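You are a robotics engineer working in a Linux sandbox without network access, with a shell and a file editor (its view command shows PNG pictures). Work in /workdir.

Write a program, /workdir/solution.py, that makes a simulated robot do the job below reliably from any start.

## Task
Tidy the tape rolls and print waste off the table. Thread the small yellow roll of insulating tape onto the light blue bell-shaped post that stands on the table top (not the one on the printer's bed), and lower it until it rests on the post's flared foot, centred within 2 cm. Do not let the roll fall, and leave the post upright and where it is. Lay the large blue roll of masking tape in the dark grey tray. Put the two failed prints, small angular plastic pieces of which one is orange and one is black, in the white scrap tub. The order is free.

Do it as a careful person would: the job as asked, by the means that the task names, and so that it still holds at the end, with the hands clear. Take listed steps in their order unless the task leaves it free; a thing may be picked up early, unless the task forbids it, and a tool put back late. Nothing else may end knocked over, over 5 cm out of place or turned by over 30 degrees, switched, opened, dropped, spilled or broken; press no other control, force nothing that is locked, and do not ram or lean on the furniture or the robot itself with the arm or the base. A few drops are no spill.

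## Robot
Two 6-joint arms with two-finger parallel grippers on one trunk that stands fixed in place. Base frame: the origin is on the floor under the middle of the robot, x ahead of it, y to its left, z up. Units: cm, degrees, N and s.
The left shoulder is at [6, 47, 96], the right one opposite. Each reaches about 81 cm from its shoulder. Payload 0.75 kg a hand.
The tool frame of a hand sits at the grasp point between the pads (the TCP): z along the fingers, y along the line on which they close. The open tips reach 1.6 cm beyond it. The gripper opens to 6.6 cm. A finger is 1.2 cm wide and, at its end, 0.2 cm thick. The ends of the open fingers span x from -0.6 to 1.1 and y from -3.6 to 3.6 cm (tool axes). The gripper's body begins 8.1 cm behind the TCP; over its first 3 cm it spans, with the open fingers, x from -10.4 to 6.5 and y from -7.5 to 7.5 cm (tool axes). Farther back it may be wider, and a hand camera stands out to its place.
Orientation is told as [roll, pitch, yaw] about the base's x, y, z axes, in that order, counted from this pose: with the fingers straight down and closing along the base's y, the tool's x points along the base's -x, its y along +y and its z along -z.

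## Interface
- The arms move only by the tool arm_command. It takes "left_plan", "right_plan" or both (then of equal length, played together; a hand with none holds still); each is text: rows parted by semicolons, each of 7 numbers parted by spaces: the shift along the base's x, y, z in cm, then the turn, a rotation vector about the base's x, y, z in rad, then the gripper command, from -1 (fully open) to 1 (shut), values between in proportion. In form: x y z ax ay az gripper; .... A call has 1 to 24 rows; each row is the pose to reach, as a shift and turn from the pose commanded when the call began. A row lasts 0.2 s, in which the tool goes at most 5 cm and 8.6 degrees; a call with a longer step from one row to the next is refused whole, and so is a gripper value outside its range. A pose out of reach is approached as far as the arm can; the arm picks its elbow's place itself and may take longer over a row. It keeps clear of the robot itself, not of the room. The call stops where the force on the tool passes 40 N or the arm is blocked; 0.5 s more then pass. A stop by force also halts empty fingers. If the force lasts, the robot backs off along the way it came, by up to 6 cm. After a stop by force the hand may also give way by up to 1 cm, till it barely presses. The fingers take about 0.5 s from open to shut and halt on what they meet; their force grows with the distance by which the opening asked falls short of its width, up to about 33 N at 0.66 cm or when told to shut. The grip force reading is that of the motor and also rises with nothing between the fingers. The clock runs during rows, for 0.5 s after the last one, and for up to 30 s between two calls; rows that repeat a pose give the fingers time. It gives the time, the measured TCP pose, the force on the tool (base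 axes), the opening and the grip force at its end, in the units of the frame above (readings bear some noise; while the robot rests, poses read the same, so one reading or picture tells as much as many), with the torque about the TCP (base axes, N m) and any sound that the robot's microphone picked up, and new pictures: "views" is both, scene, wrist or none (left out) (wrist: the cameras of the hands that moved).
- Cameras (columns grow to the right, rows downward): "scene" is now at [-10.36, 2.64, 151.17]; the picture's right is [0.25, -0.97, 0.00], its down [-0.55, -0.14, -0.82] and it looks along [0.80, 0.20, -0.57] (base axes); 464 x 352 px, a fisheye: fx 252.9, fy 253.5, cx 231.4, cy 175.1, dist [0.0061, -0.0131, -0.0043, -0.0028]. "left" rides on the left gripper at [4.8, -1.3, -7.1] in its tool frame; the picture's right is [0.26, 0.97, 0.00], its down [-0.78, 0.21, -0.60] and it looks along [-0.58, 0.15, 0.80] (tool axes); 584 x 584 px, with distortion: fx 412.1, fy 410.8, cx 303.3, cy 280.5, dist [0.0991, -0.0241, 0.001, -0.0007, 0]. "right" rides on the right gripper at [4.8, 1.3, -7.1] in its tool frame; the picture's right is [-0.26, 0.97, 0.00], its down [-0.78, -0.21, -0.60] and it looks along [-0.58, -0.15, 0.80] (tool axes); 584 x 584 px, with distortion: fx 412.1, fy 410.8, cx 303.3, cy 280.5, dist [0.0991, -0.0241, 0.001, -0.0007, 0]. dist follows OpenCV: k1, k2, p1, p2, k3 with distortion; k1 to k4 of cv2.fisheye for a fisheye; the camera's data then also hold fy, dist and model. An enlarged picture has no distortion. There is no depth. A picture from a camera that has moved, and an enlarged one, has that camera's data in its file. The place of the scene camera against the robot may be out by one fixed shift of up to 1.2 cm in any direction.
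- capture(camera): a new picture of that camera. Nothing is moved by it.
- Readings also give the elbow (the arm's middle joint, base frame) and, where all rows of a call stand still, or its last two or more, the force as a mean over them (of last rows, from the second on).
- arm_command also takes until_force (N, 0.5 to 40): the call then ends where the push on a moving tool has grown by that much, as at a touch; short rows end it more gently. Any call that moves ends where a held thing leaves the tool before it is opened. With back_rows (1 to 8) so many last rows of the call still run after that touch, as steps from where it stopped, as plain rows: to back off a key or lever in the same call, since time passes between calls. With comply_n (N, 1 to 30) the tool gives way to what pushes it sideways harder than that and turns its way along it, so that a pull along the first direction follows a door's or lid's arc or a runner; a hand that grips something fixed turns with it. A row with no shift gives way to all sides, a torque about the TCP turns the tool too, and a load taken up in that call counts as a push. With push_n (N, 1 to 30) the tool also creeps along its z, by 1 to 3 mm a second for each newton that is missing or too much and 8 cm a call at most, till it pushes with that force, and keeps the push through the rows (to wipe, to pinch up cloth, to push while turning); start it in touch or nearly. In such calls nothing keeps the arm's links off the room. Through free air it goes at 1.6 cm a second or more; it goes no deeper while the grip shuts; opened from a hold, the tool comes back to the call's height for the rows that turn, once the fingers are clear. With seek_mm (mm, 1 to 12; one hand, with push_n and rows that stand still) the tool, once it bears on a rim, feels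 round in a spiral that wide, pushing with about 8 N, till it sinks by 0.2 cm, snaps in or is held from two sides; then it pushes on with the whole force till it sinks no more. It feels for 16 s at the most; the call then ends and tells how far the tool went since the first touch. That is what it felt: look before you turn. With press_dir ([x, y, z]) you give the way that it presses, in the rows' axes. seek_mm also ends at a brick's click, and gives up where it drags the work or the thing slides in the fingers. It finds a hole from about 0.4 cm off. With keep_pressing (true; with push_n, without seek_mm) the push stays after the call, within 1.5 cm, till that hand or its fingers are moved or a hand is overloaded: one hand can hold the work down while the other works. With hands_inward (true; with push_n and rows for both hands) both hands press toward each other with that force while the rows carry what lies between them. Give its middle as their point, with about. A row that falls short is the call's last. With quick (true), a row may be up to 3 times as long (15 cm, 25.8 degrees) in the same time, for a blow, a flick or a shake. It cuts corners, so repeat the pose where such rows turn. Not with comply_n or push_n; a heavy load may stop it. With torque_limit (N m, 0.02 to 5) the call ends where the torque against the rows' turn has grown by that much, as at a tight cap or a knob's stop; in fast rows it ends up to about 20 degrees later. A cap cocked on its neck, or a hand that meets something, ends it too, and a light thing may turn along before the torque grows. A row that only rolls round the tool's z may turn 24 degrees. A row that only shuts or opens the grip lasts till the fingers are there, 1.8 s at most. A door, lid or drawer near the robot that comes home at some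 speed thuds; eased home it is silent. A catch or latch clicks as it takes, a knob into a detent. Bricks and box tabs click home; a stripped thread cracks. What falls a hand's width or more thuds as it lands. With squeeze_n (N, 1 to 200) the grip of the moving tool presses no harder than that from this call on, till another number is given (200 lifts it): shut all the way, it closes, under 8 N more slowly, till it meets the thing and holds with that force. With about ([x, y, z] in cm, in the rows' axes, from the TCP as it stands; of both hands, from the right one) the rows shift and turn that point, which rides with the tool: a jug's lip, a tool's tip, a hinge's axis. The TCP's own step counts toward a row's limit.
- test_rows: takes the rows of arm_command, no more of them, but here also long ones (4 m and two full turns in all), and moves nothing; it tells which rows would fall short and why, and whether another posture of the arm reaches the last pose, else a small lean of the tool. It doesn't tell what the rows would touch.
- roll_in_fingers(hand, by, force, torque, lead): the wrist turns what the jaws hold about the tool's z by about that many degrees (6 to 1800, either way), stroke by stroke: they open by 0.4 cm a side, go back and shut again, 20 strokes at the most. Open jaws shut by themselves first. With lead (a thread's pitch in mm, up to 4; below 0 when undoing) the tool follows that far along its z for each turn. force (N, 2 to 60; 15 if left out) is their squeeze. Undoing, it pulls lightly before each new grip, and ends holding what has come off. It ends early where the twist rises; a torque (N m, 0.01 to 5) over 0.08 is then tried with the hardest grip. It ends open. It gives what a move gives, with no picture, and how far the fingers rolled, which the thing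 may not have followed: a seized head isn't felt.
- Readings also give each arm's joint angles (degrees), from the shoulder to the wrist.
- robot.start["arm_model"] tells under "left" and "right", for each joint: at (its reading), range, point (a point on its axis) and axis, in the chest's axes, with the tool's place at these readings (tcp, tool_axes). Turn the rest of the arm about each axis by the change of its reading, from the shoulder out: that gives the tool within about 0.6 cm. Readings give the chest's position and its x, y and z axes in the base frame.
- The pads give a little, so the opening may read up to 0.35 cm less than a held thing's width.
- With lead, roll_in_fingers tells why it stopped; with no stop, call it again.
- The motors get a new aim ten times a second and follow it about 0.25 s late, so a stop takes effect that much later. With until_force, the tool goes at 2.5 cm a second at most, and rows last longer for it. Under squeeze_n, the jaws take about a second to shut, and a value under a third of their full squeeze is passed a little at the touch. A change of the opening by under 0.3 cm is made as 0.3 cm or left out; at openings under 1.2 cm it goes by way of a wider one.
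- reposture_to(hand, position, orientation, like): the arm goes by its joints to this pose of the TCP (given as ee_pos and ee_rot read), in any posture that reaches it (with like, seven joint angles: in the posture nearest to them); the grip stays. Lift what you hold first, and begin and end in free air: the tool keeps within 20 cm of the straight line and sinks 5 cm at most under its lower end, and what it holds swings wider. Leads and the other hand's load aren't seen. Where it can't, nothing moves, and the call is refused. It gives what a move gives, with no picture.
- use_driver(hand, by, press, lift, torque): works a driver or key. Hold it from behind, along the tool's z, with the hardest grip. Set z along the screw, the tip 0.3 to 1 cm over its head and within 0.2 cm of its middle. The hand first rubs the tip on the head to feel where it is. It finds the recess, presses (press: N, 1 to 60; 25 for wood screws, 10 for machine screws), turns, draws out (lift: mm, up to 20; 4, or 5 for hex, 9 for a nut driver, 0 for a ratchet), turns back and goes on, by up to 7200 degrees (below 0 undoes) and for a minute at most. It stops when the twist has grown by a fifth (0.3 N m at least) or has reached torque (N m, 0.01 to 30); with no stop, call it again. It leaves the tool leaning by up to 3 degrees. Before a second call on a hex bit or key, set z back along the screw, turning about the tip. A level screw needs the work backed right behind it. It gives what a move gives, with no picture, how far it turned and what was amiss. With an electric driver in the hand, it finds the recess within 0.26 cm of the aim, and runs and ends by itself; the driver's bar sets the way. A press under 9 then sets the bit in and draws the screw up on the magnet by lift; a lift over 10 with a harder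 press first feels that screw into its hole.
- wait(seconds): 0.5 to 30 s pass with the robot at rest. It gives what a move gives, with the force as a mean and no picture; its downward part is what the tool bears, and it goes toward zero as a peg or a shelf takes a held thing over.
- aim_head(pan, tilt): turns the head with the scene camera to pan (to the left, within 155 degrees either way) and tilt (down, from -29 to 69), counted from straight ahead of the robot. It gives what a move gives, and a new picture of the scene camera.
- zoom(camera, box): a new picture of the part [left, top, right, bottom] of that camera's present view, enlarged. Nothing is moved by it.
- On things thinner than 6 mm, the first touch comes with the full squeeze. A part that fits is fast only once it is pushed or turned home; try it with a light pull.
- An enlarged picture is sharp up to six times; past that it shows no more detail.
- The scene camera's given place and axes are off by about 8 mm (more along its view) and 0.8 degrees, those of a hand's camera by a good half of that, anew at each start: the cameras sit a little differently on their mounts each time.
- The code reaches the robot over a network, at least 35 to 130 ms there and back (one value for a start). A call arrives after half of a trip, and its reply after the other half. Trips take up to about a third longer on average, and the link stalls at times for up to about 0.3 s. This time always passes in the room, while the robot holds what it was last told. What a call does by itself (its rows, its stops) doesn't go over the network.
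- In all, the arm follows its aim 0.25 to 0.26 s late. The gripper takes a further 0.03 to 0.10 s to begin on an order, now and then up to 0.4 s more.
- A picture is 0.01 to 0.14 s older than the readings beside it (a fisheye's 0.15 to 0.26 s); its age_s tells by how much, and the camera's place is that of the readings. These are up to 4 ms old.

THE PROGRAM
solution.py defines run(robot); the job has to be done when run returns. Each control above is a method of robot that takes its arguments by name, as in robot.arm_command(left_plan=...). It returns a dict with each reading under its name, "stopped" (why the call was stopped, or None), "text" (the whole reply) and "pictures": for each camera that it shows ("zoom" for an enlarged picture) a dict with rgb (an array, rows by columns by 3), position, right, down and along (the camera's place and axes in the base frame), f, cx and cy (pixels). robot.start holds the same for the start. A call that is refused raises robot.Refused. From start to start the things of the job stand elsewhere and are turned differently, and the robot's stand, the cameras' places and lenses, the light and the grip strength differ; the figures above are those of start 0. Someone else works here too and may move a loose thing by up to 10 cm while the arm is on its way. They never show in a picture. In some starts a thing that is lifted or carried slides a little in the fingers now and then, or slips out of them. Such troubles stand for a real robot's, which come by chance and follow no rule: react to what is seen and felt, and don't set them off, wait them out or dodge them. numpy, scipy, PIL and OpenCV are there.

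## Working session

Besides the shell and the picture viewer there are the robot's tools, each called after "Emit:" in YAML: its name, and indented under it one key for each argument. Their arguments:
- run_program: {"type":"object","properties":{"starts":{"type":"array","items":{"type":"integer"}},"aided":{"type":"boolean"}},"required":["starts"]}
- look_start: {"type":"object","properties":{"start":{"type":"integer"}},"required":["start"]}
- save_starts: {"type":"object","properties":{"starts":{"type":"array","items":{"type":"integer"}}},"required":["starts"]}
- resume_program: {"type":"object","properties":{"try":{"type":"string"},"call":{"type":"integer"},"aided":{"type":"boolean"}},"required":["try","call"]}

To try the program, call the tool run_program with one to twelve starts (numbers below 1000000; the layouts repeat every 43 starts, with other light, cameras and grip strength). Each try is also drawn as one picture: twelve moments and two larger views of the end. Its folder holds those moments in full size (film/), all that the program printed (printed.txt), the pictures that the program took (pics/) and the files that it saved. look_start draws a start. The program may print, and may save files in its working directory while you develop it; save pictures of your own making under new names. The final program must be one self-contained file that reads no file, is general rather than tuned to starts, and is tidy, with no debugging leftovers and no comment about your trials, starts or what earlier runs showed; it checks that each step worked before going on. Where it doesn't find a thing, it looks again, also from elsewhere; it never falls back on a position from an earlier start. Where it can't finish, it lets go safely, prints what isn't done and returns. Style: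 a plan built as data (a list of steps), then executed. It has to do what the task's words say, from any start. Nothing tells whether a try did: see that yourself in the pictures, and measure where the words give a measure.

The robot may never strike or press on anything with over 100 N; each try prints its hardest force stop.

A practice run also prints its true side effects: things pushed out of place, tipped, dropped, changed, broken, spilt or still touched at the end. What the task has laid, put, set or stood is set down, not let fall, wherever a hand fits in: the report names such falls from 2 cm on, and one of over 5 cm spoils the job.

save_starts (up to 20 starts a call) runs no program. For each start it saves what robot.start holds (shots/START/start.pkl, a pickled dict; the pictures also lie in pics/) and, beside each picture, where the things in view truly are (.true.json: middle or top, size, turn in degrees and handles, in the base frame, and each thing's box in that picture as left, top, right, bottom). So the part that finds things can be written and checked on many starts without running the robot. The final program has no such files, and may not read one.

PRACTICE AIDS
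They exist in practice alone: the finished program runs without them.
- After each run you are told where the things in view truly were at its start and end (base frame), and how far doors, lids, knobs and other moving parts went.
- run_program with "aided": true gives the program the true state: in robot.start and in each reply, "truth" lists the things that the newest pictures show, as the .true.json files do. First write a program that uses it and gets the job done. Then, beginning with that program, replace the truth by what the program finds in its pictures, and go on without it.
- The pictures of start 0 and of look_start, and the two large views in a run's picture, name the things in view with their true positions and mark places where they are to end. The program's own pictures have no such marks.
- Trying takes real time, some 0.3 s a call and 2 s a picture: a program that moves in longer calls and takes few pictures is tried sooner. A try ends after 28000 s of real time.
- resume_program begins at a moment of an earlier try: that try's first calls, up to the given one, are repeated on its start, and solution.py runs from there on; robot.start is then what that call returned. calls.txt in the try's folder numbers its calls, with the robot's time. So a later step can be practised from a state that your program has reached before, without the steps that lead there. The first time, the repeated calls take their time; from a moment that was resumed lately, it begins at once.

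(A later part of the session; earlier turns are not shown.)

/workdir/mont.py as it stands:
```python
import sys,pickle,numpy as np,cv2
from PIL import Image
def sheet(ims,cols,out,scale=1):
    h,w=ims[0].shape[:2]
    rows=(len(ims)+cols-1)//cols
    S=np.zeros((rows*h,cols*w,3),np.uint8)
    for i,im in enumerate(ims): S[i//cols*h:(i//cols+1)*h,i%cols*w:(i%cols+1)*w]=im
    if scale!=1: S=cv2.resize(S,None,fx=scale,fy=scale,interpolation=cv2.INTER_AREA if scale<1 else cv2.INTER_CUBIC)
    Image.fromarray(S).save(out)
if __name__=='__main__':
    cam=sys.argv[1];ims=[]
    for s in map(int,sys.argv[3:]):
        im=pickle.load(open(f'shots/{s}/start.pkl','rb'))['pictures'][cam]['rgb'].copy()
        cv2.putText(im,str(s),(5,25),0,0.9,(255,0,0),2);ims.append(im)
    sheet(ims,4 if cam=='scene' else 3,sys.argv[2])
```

View /workdir/v/two022.png

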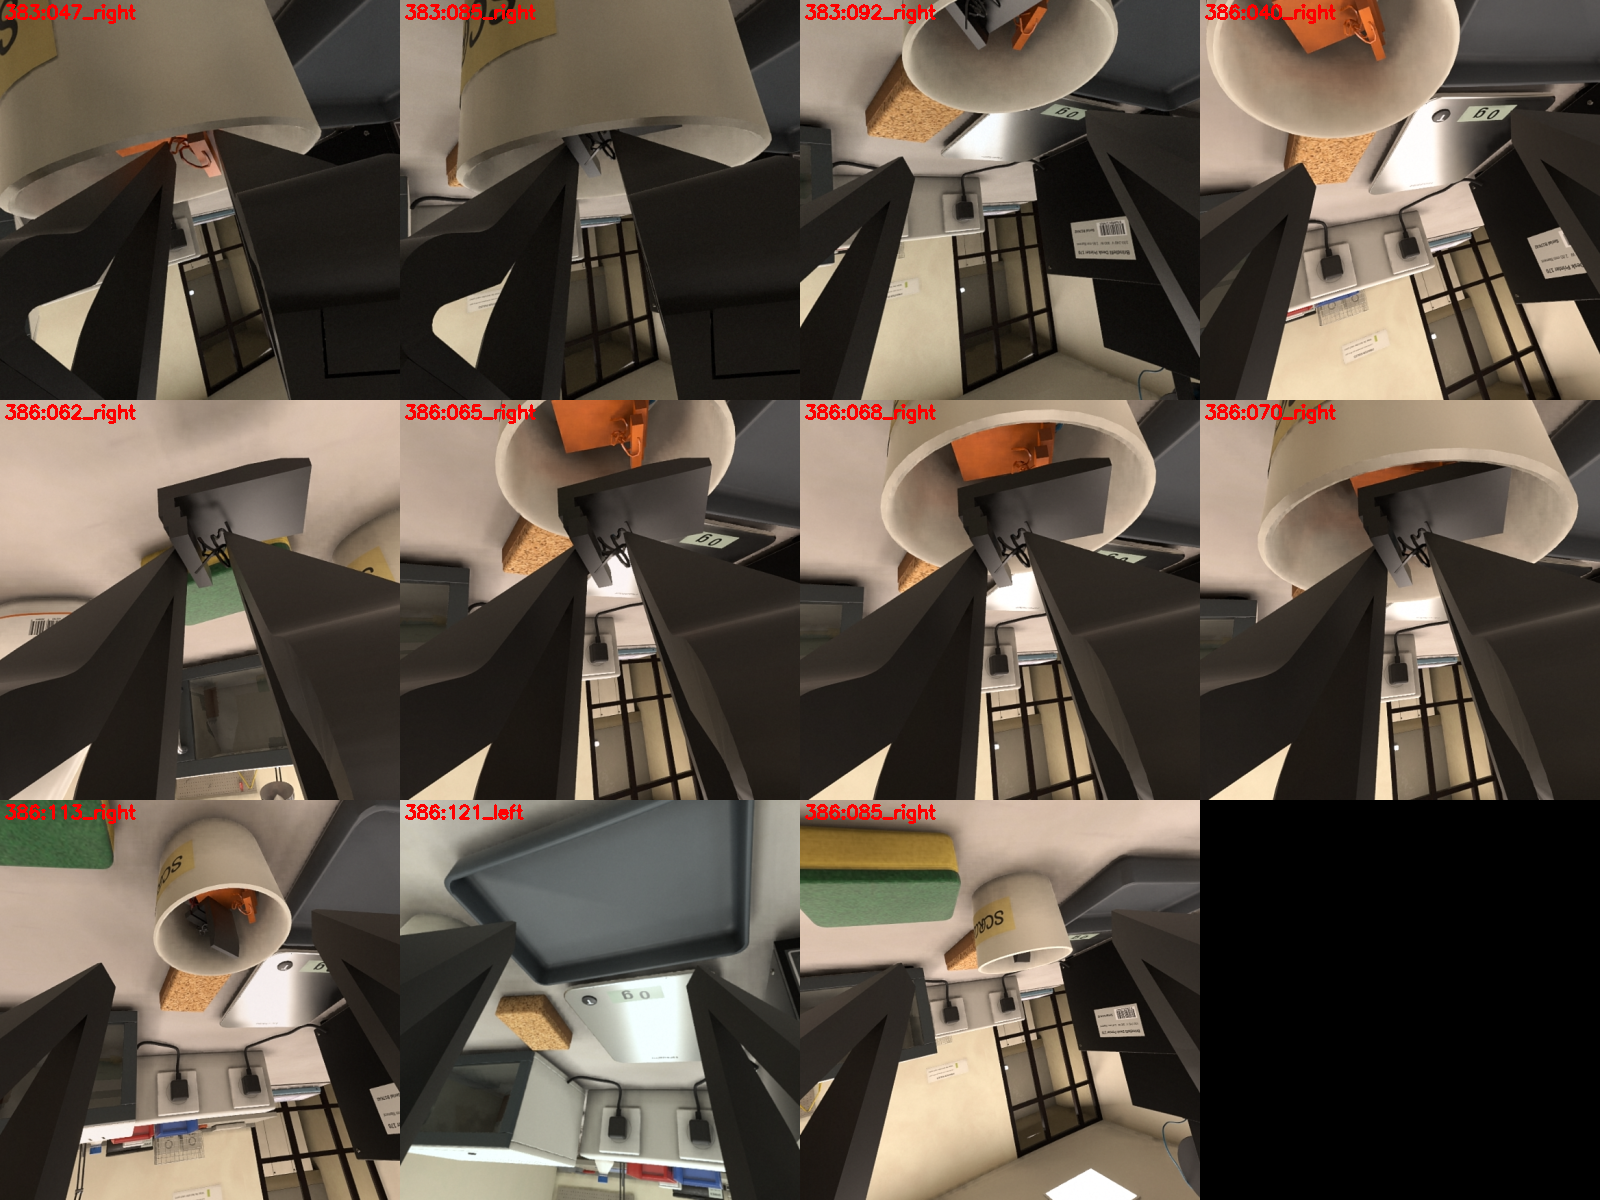

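```bash
cd /workdir && python - <<'E'
import glob,re
for s in (372,373,374,375,377,379,380,382,383,384,385,386):
    L=[l.split() for l in open(f'runs/022_start{s}/calls.txt')]
    k=''.join({'arm_command':'a','capture':'c','zoom':'z','reposture_to':'R','aim_head':'h'}[l[3]] for l in L)
    print(s,'end',L[-1][1],'stops',[(l[0],l[1]) for l in L[2:] if l[3]=='reposture_to'],'surveys',k.count('zzz'))
    print('   ',' | '.join(k.split('zzz')))
    print('   ',' '.join(f.split('/')[-1][:3] for f in sorted(glob.glob(f'runs/022_start{s}/pics/*_zoom.png'))))
E
```

```text
372 end 283.4 stops [] surveys 6
    RRh | acacacaacaacaczacacacaaaaaca | acacacaacaacaczacacacaaaaaca | acacacaacaacaaczacacacaaaaaaca | acacaca | acacacacacaacaczacacacacaaaaaaca | 
    004 005 006 025 042 043 044 063 080 081 082 101 118 119 120 129 130 131 149 168 169 170
373 end 301.3 stops [] surveys 6
    RRh | acacacaacaacaczacacacaaaaaca | acacacaacaacaczacacacaaaaaca | acacaca | acacacaacaacaaczacacacaaaaaaca | acacacacacaacaczacacacacaaaaaaca | 
    004 005 006 025 043 044 045 064 081 082 083 093 094 095 113 130 131 132 150 169 170 171
374 end 331.6 stops [] surveys 7
    RRh | acacacza | acacacaacaacaczacacacaaaaaca | acacacaacaacaczacacacaaaaaca | acacaacaacacacaaaa | acacacaacaacaczacacacaaaaaaca | acacacacacaacaczacacacacaaaaaaca | 
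    004 005 006 015 018 019 020 039 057 058 059 078 094 095 096 118 119 120 137 154 155 156 173 192 193 194
375 end 284.4 stops [] surveys 5
    RRh | acacacaacaacaczacacacaaaaacaa | acacacaacaacaczacacacaaaaacaa | acacacaacaacaaczacacacaaaaaaca | acacacacacaacaczacacacacaaaaaaca | 
    004 005 006 025 044 045 046 065 082 083 084 103 120 121 122 140 159 160 161
377 end 325.4 stops [] surveys 8
    RRh | acacacaacaacaczacacacaaaaaca | acacacaacaacaczaca | aczaczacaacaacacaaaaaca | acacaacaacacacaaaaa | acacaczaa | acacacaacaacaczacacacaaaaaaca | acacacacacaacaczacacacacaaaaaaca | 
    004 005 006 025 042 043 044 063 067 068 069 073 076 098 099 100 124 125 126 134 137 138 139 156 173 174 175 192 211 212 213
379 end 319.1 stops [] surveys 7
    RRh | acacaca | acacacaacaacaczacacacaaaaaca | acacacaacaacaczacacacaaaaaca | acacaacaacacacaaaaa | acacacaacaacaczacacacaaaaaaca | acacacacacaacaczacacacacaaaaaaca | 
    004 005 006 016 017 018 037 054 055 056 074 091 092 093 117 118 119 136 153 154 155 173 191 192 193
380 end 303.6 stops [] surveys 6
    RRh | acacacaacaacaaczacacacaaaaaca | acacacza | acacacaacaacaaczacacacaaaaaca | acacacaacaacaaczacaacacacaaaaaaca | acacacacacaacaczacacacacaaaaaaca | 
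    004 005 006 027 045 046 047 056 059 060 061 081 097 098 099 118 138 139 140 158 176 177 178
382 end 293.1 stops [] surveys 6
    RRh | acacacaacaacaczacacacaaaaaca | acacacaacaacaczacacacaaaaaca | acacaacaacacacaaaa | acacacaacaacaczacacacaaaaaaca | acacacacacaacaczacacacacaaaaaaca | 
    004 005 006 025 042 043 044 063 080 081 082 105 106 107 124 141 142 143 161 180 181 182
383 end 300.6 stops [] surveys 6
    RRh | acacaczaa | acacacaacaacaczacacacaaaaacaa | acacacaacaacaczacacacaaaaaca | acacacaacaacaaczacacacaaaaaaca | acacacacacaacaczacacacacaaaaaaca | 
    004 005 006 015 019 020 021 040 058 059 060 078 094 095 096 115 131 132 133 151 170 171 172
384 end 325.1 stops [] surveys 8
    RRh | acacacza | acacacaacaacaczacacacaaaaaca | acacacaacaacaczacacaa | aczacacacaaaaaca | acacaacaacacacaaaa | acacacaacaacaczacacacaaaaaaca | acacacacacaacaaczacacacacaaaaaaca | 
    004 005 006 015 017 019 020 039 057 058 059 078 086 087 088 091 108 109 110 132 133 134 151 168 169 170 188 207 208 209
385 end 277.8 stops [] surveys 5
    RRh | acacacaacaacaczacacacaaaaaca | acacacaacaacaaczacacacaaaaacacaca | acacacaacaacaaczacacacaaaaaaca | acacacacacaacaczacacacacaaaaaaca | 
    004 005 006 025 043 044 045 065 086 087 088 107 124 125 126 144 163 164 165
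386 end 405.5 stops [('61', '137.4')] surveys 7
    RRh | aacacacaacaacaczacacacaaaaacaa | aacacacaacaacaczacacaRaaaaa | acacacaacacacaacacacacacaa | acacacaacaacaaczacacacaaaaaaca | acacaca | acacacacacaacaczacacacacaaaaaaca | 
    004 005 006 026 044 045 046 066 080 081 082 116 117 118 136 152 153 154 163 164 165 183 201 202 203
```

```bash
cd /workdir && python - <<'E'
import glob,cv2,json,numpy as np
from mont import sheet
def tile(s,n,w=300,h=300):
    f=glob.glob(f'runs/022_start{s}/pics/{n:03d}_*.png')[0]
    im=cv2.resize(cv2.imread(f)[...,::-1].copy(),(w,h),interpolation=cv2.INTER_AREA)
    cv2.putText(im,f"{s}:{f.split('/')[-1][:-4]}",(4,16),0,0.5,(255,0,0),2); return im
sheet([tile(377,n) for n in (59,62,65,72,78,88)]+[tile(384,n) for n in (74,77,80,82,90,98)],6,'v/hold022.png')
# the survey before and after each interrupted pick
rows=[]
for s,a,b in ((372,118,129),(373,81,93),(374,4,18),(377,124,137),(379,4,16),(380,45,59),(383,4,19),(384,4,17),(386,152,163)):
    def strip(n):
        return np.hstack([cv2.resize(cv2.imread(glob.glob(f'runs/022_start{s}/pics/{n+i:03d}_*.png')[0])[...,::-1],(250,170),interpolation=cv2.INTER_AREA) for i in range(3)])
    for n in (a,b):
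        im=strip(n).copy(); cv2.putText(im,f'{s}:{n}',(4,16),0,0.5,(255,0,0),2); rows.append(im)
sheet(rows,2,'v/moved022.png')
E
```

```text
Traceback (most recent call last):
  File "<stdin>", line 14, in <module>
  File "<stdin>", line 12, in strip
IndexError: list index out of range
```

View /workdir/v/hold022.png

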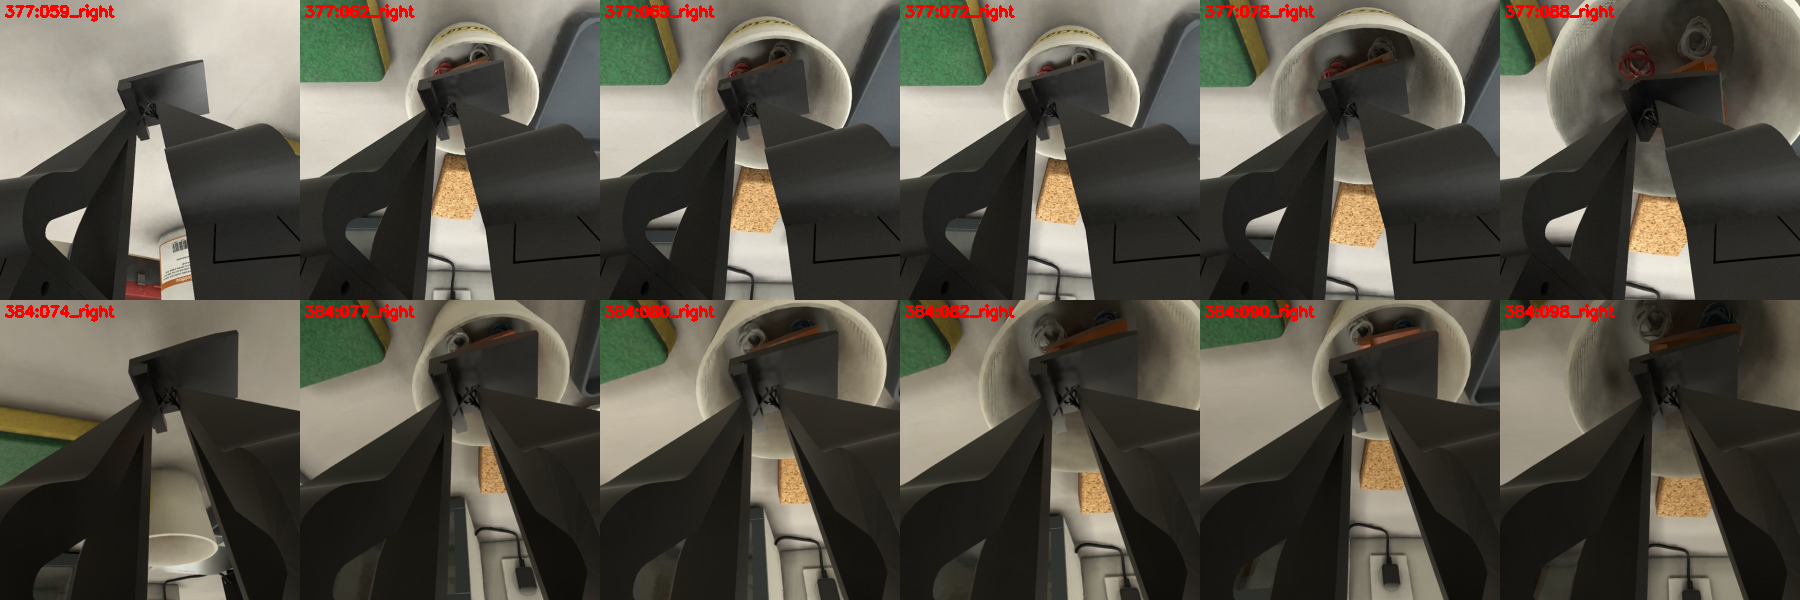

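View /workdir/v/moved022.png

```text
The path /workdir/v/moved022.png does not exist. Please provide a valid path.
```

```bash
cd /workdir && python - <<'E'
import glob,cv2,json,numpy as np
from mont import sheet
rows=[]
for s,a,b in ((372,118,129),(373,81,93),(374,4,18),(377,124,137),(379,4,16),(380,45,59),(383,4,19),(384,4,17),(386,152,163)):
    Z=sorted(glob.glob(f'runs/022_start{s}/pics/*_zoom.png'))
    def strip(n):
        fs=[f for f in Z if int(f.split('/')[-1][:3])>=n][:3]
        return np.hstack([cv2.resize(cv2.imread(f)[...,::-1],(250,190),interpolation=cv2.INTER_AREA) for f in fs])
    for n in (a,b):
        im=strip(n).copy(); cv2.putText(im,f'{s}:{n}',(4,16),0,0.5,(255,0,0),2); rows.append(im)
sheet(rows,2,'v/moved022.png')
E
```

```text
(no output)
```

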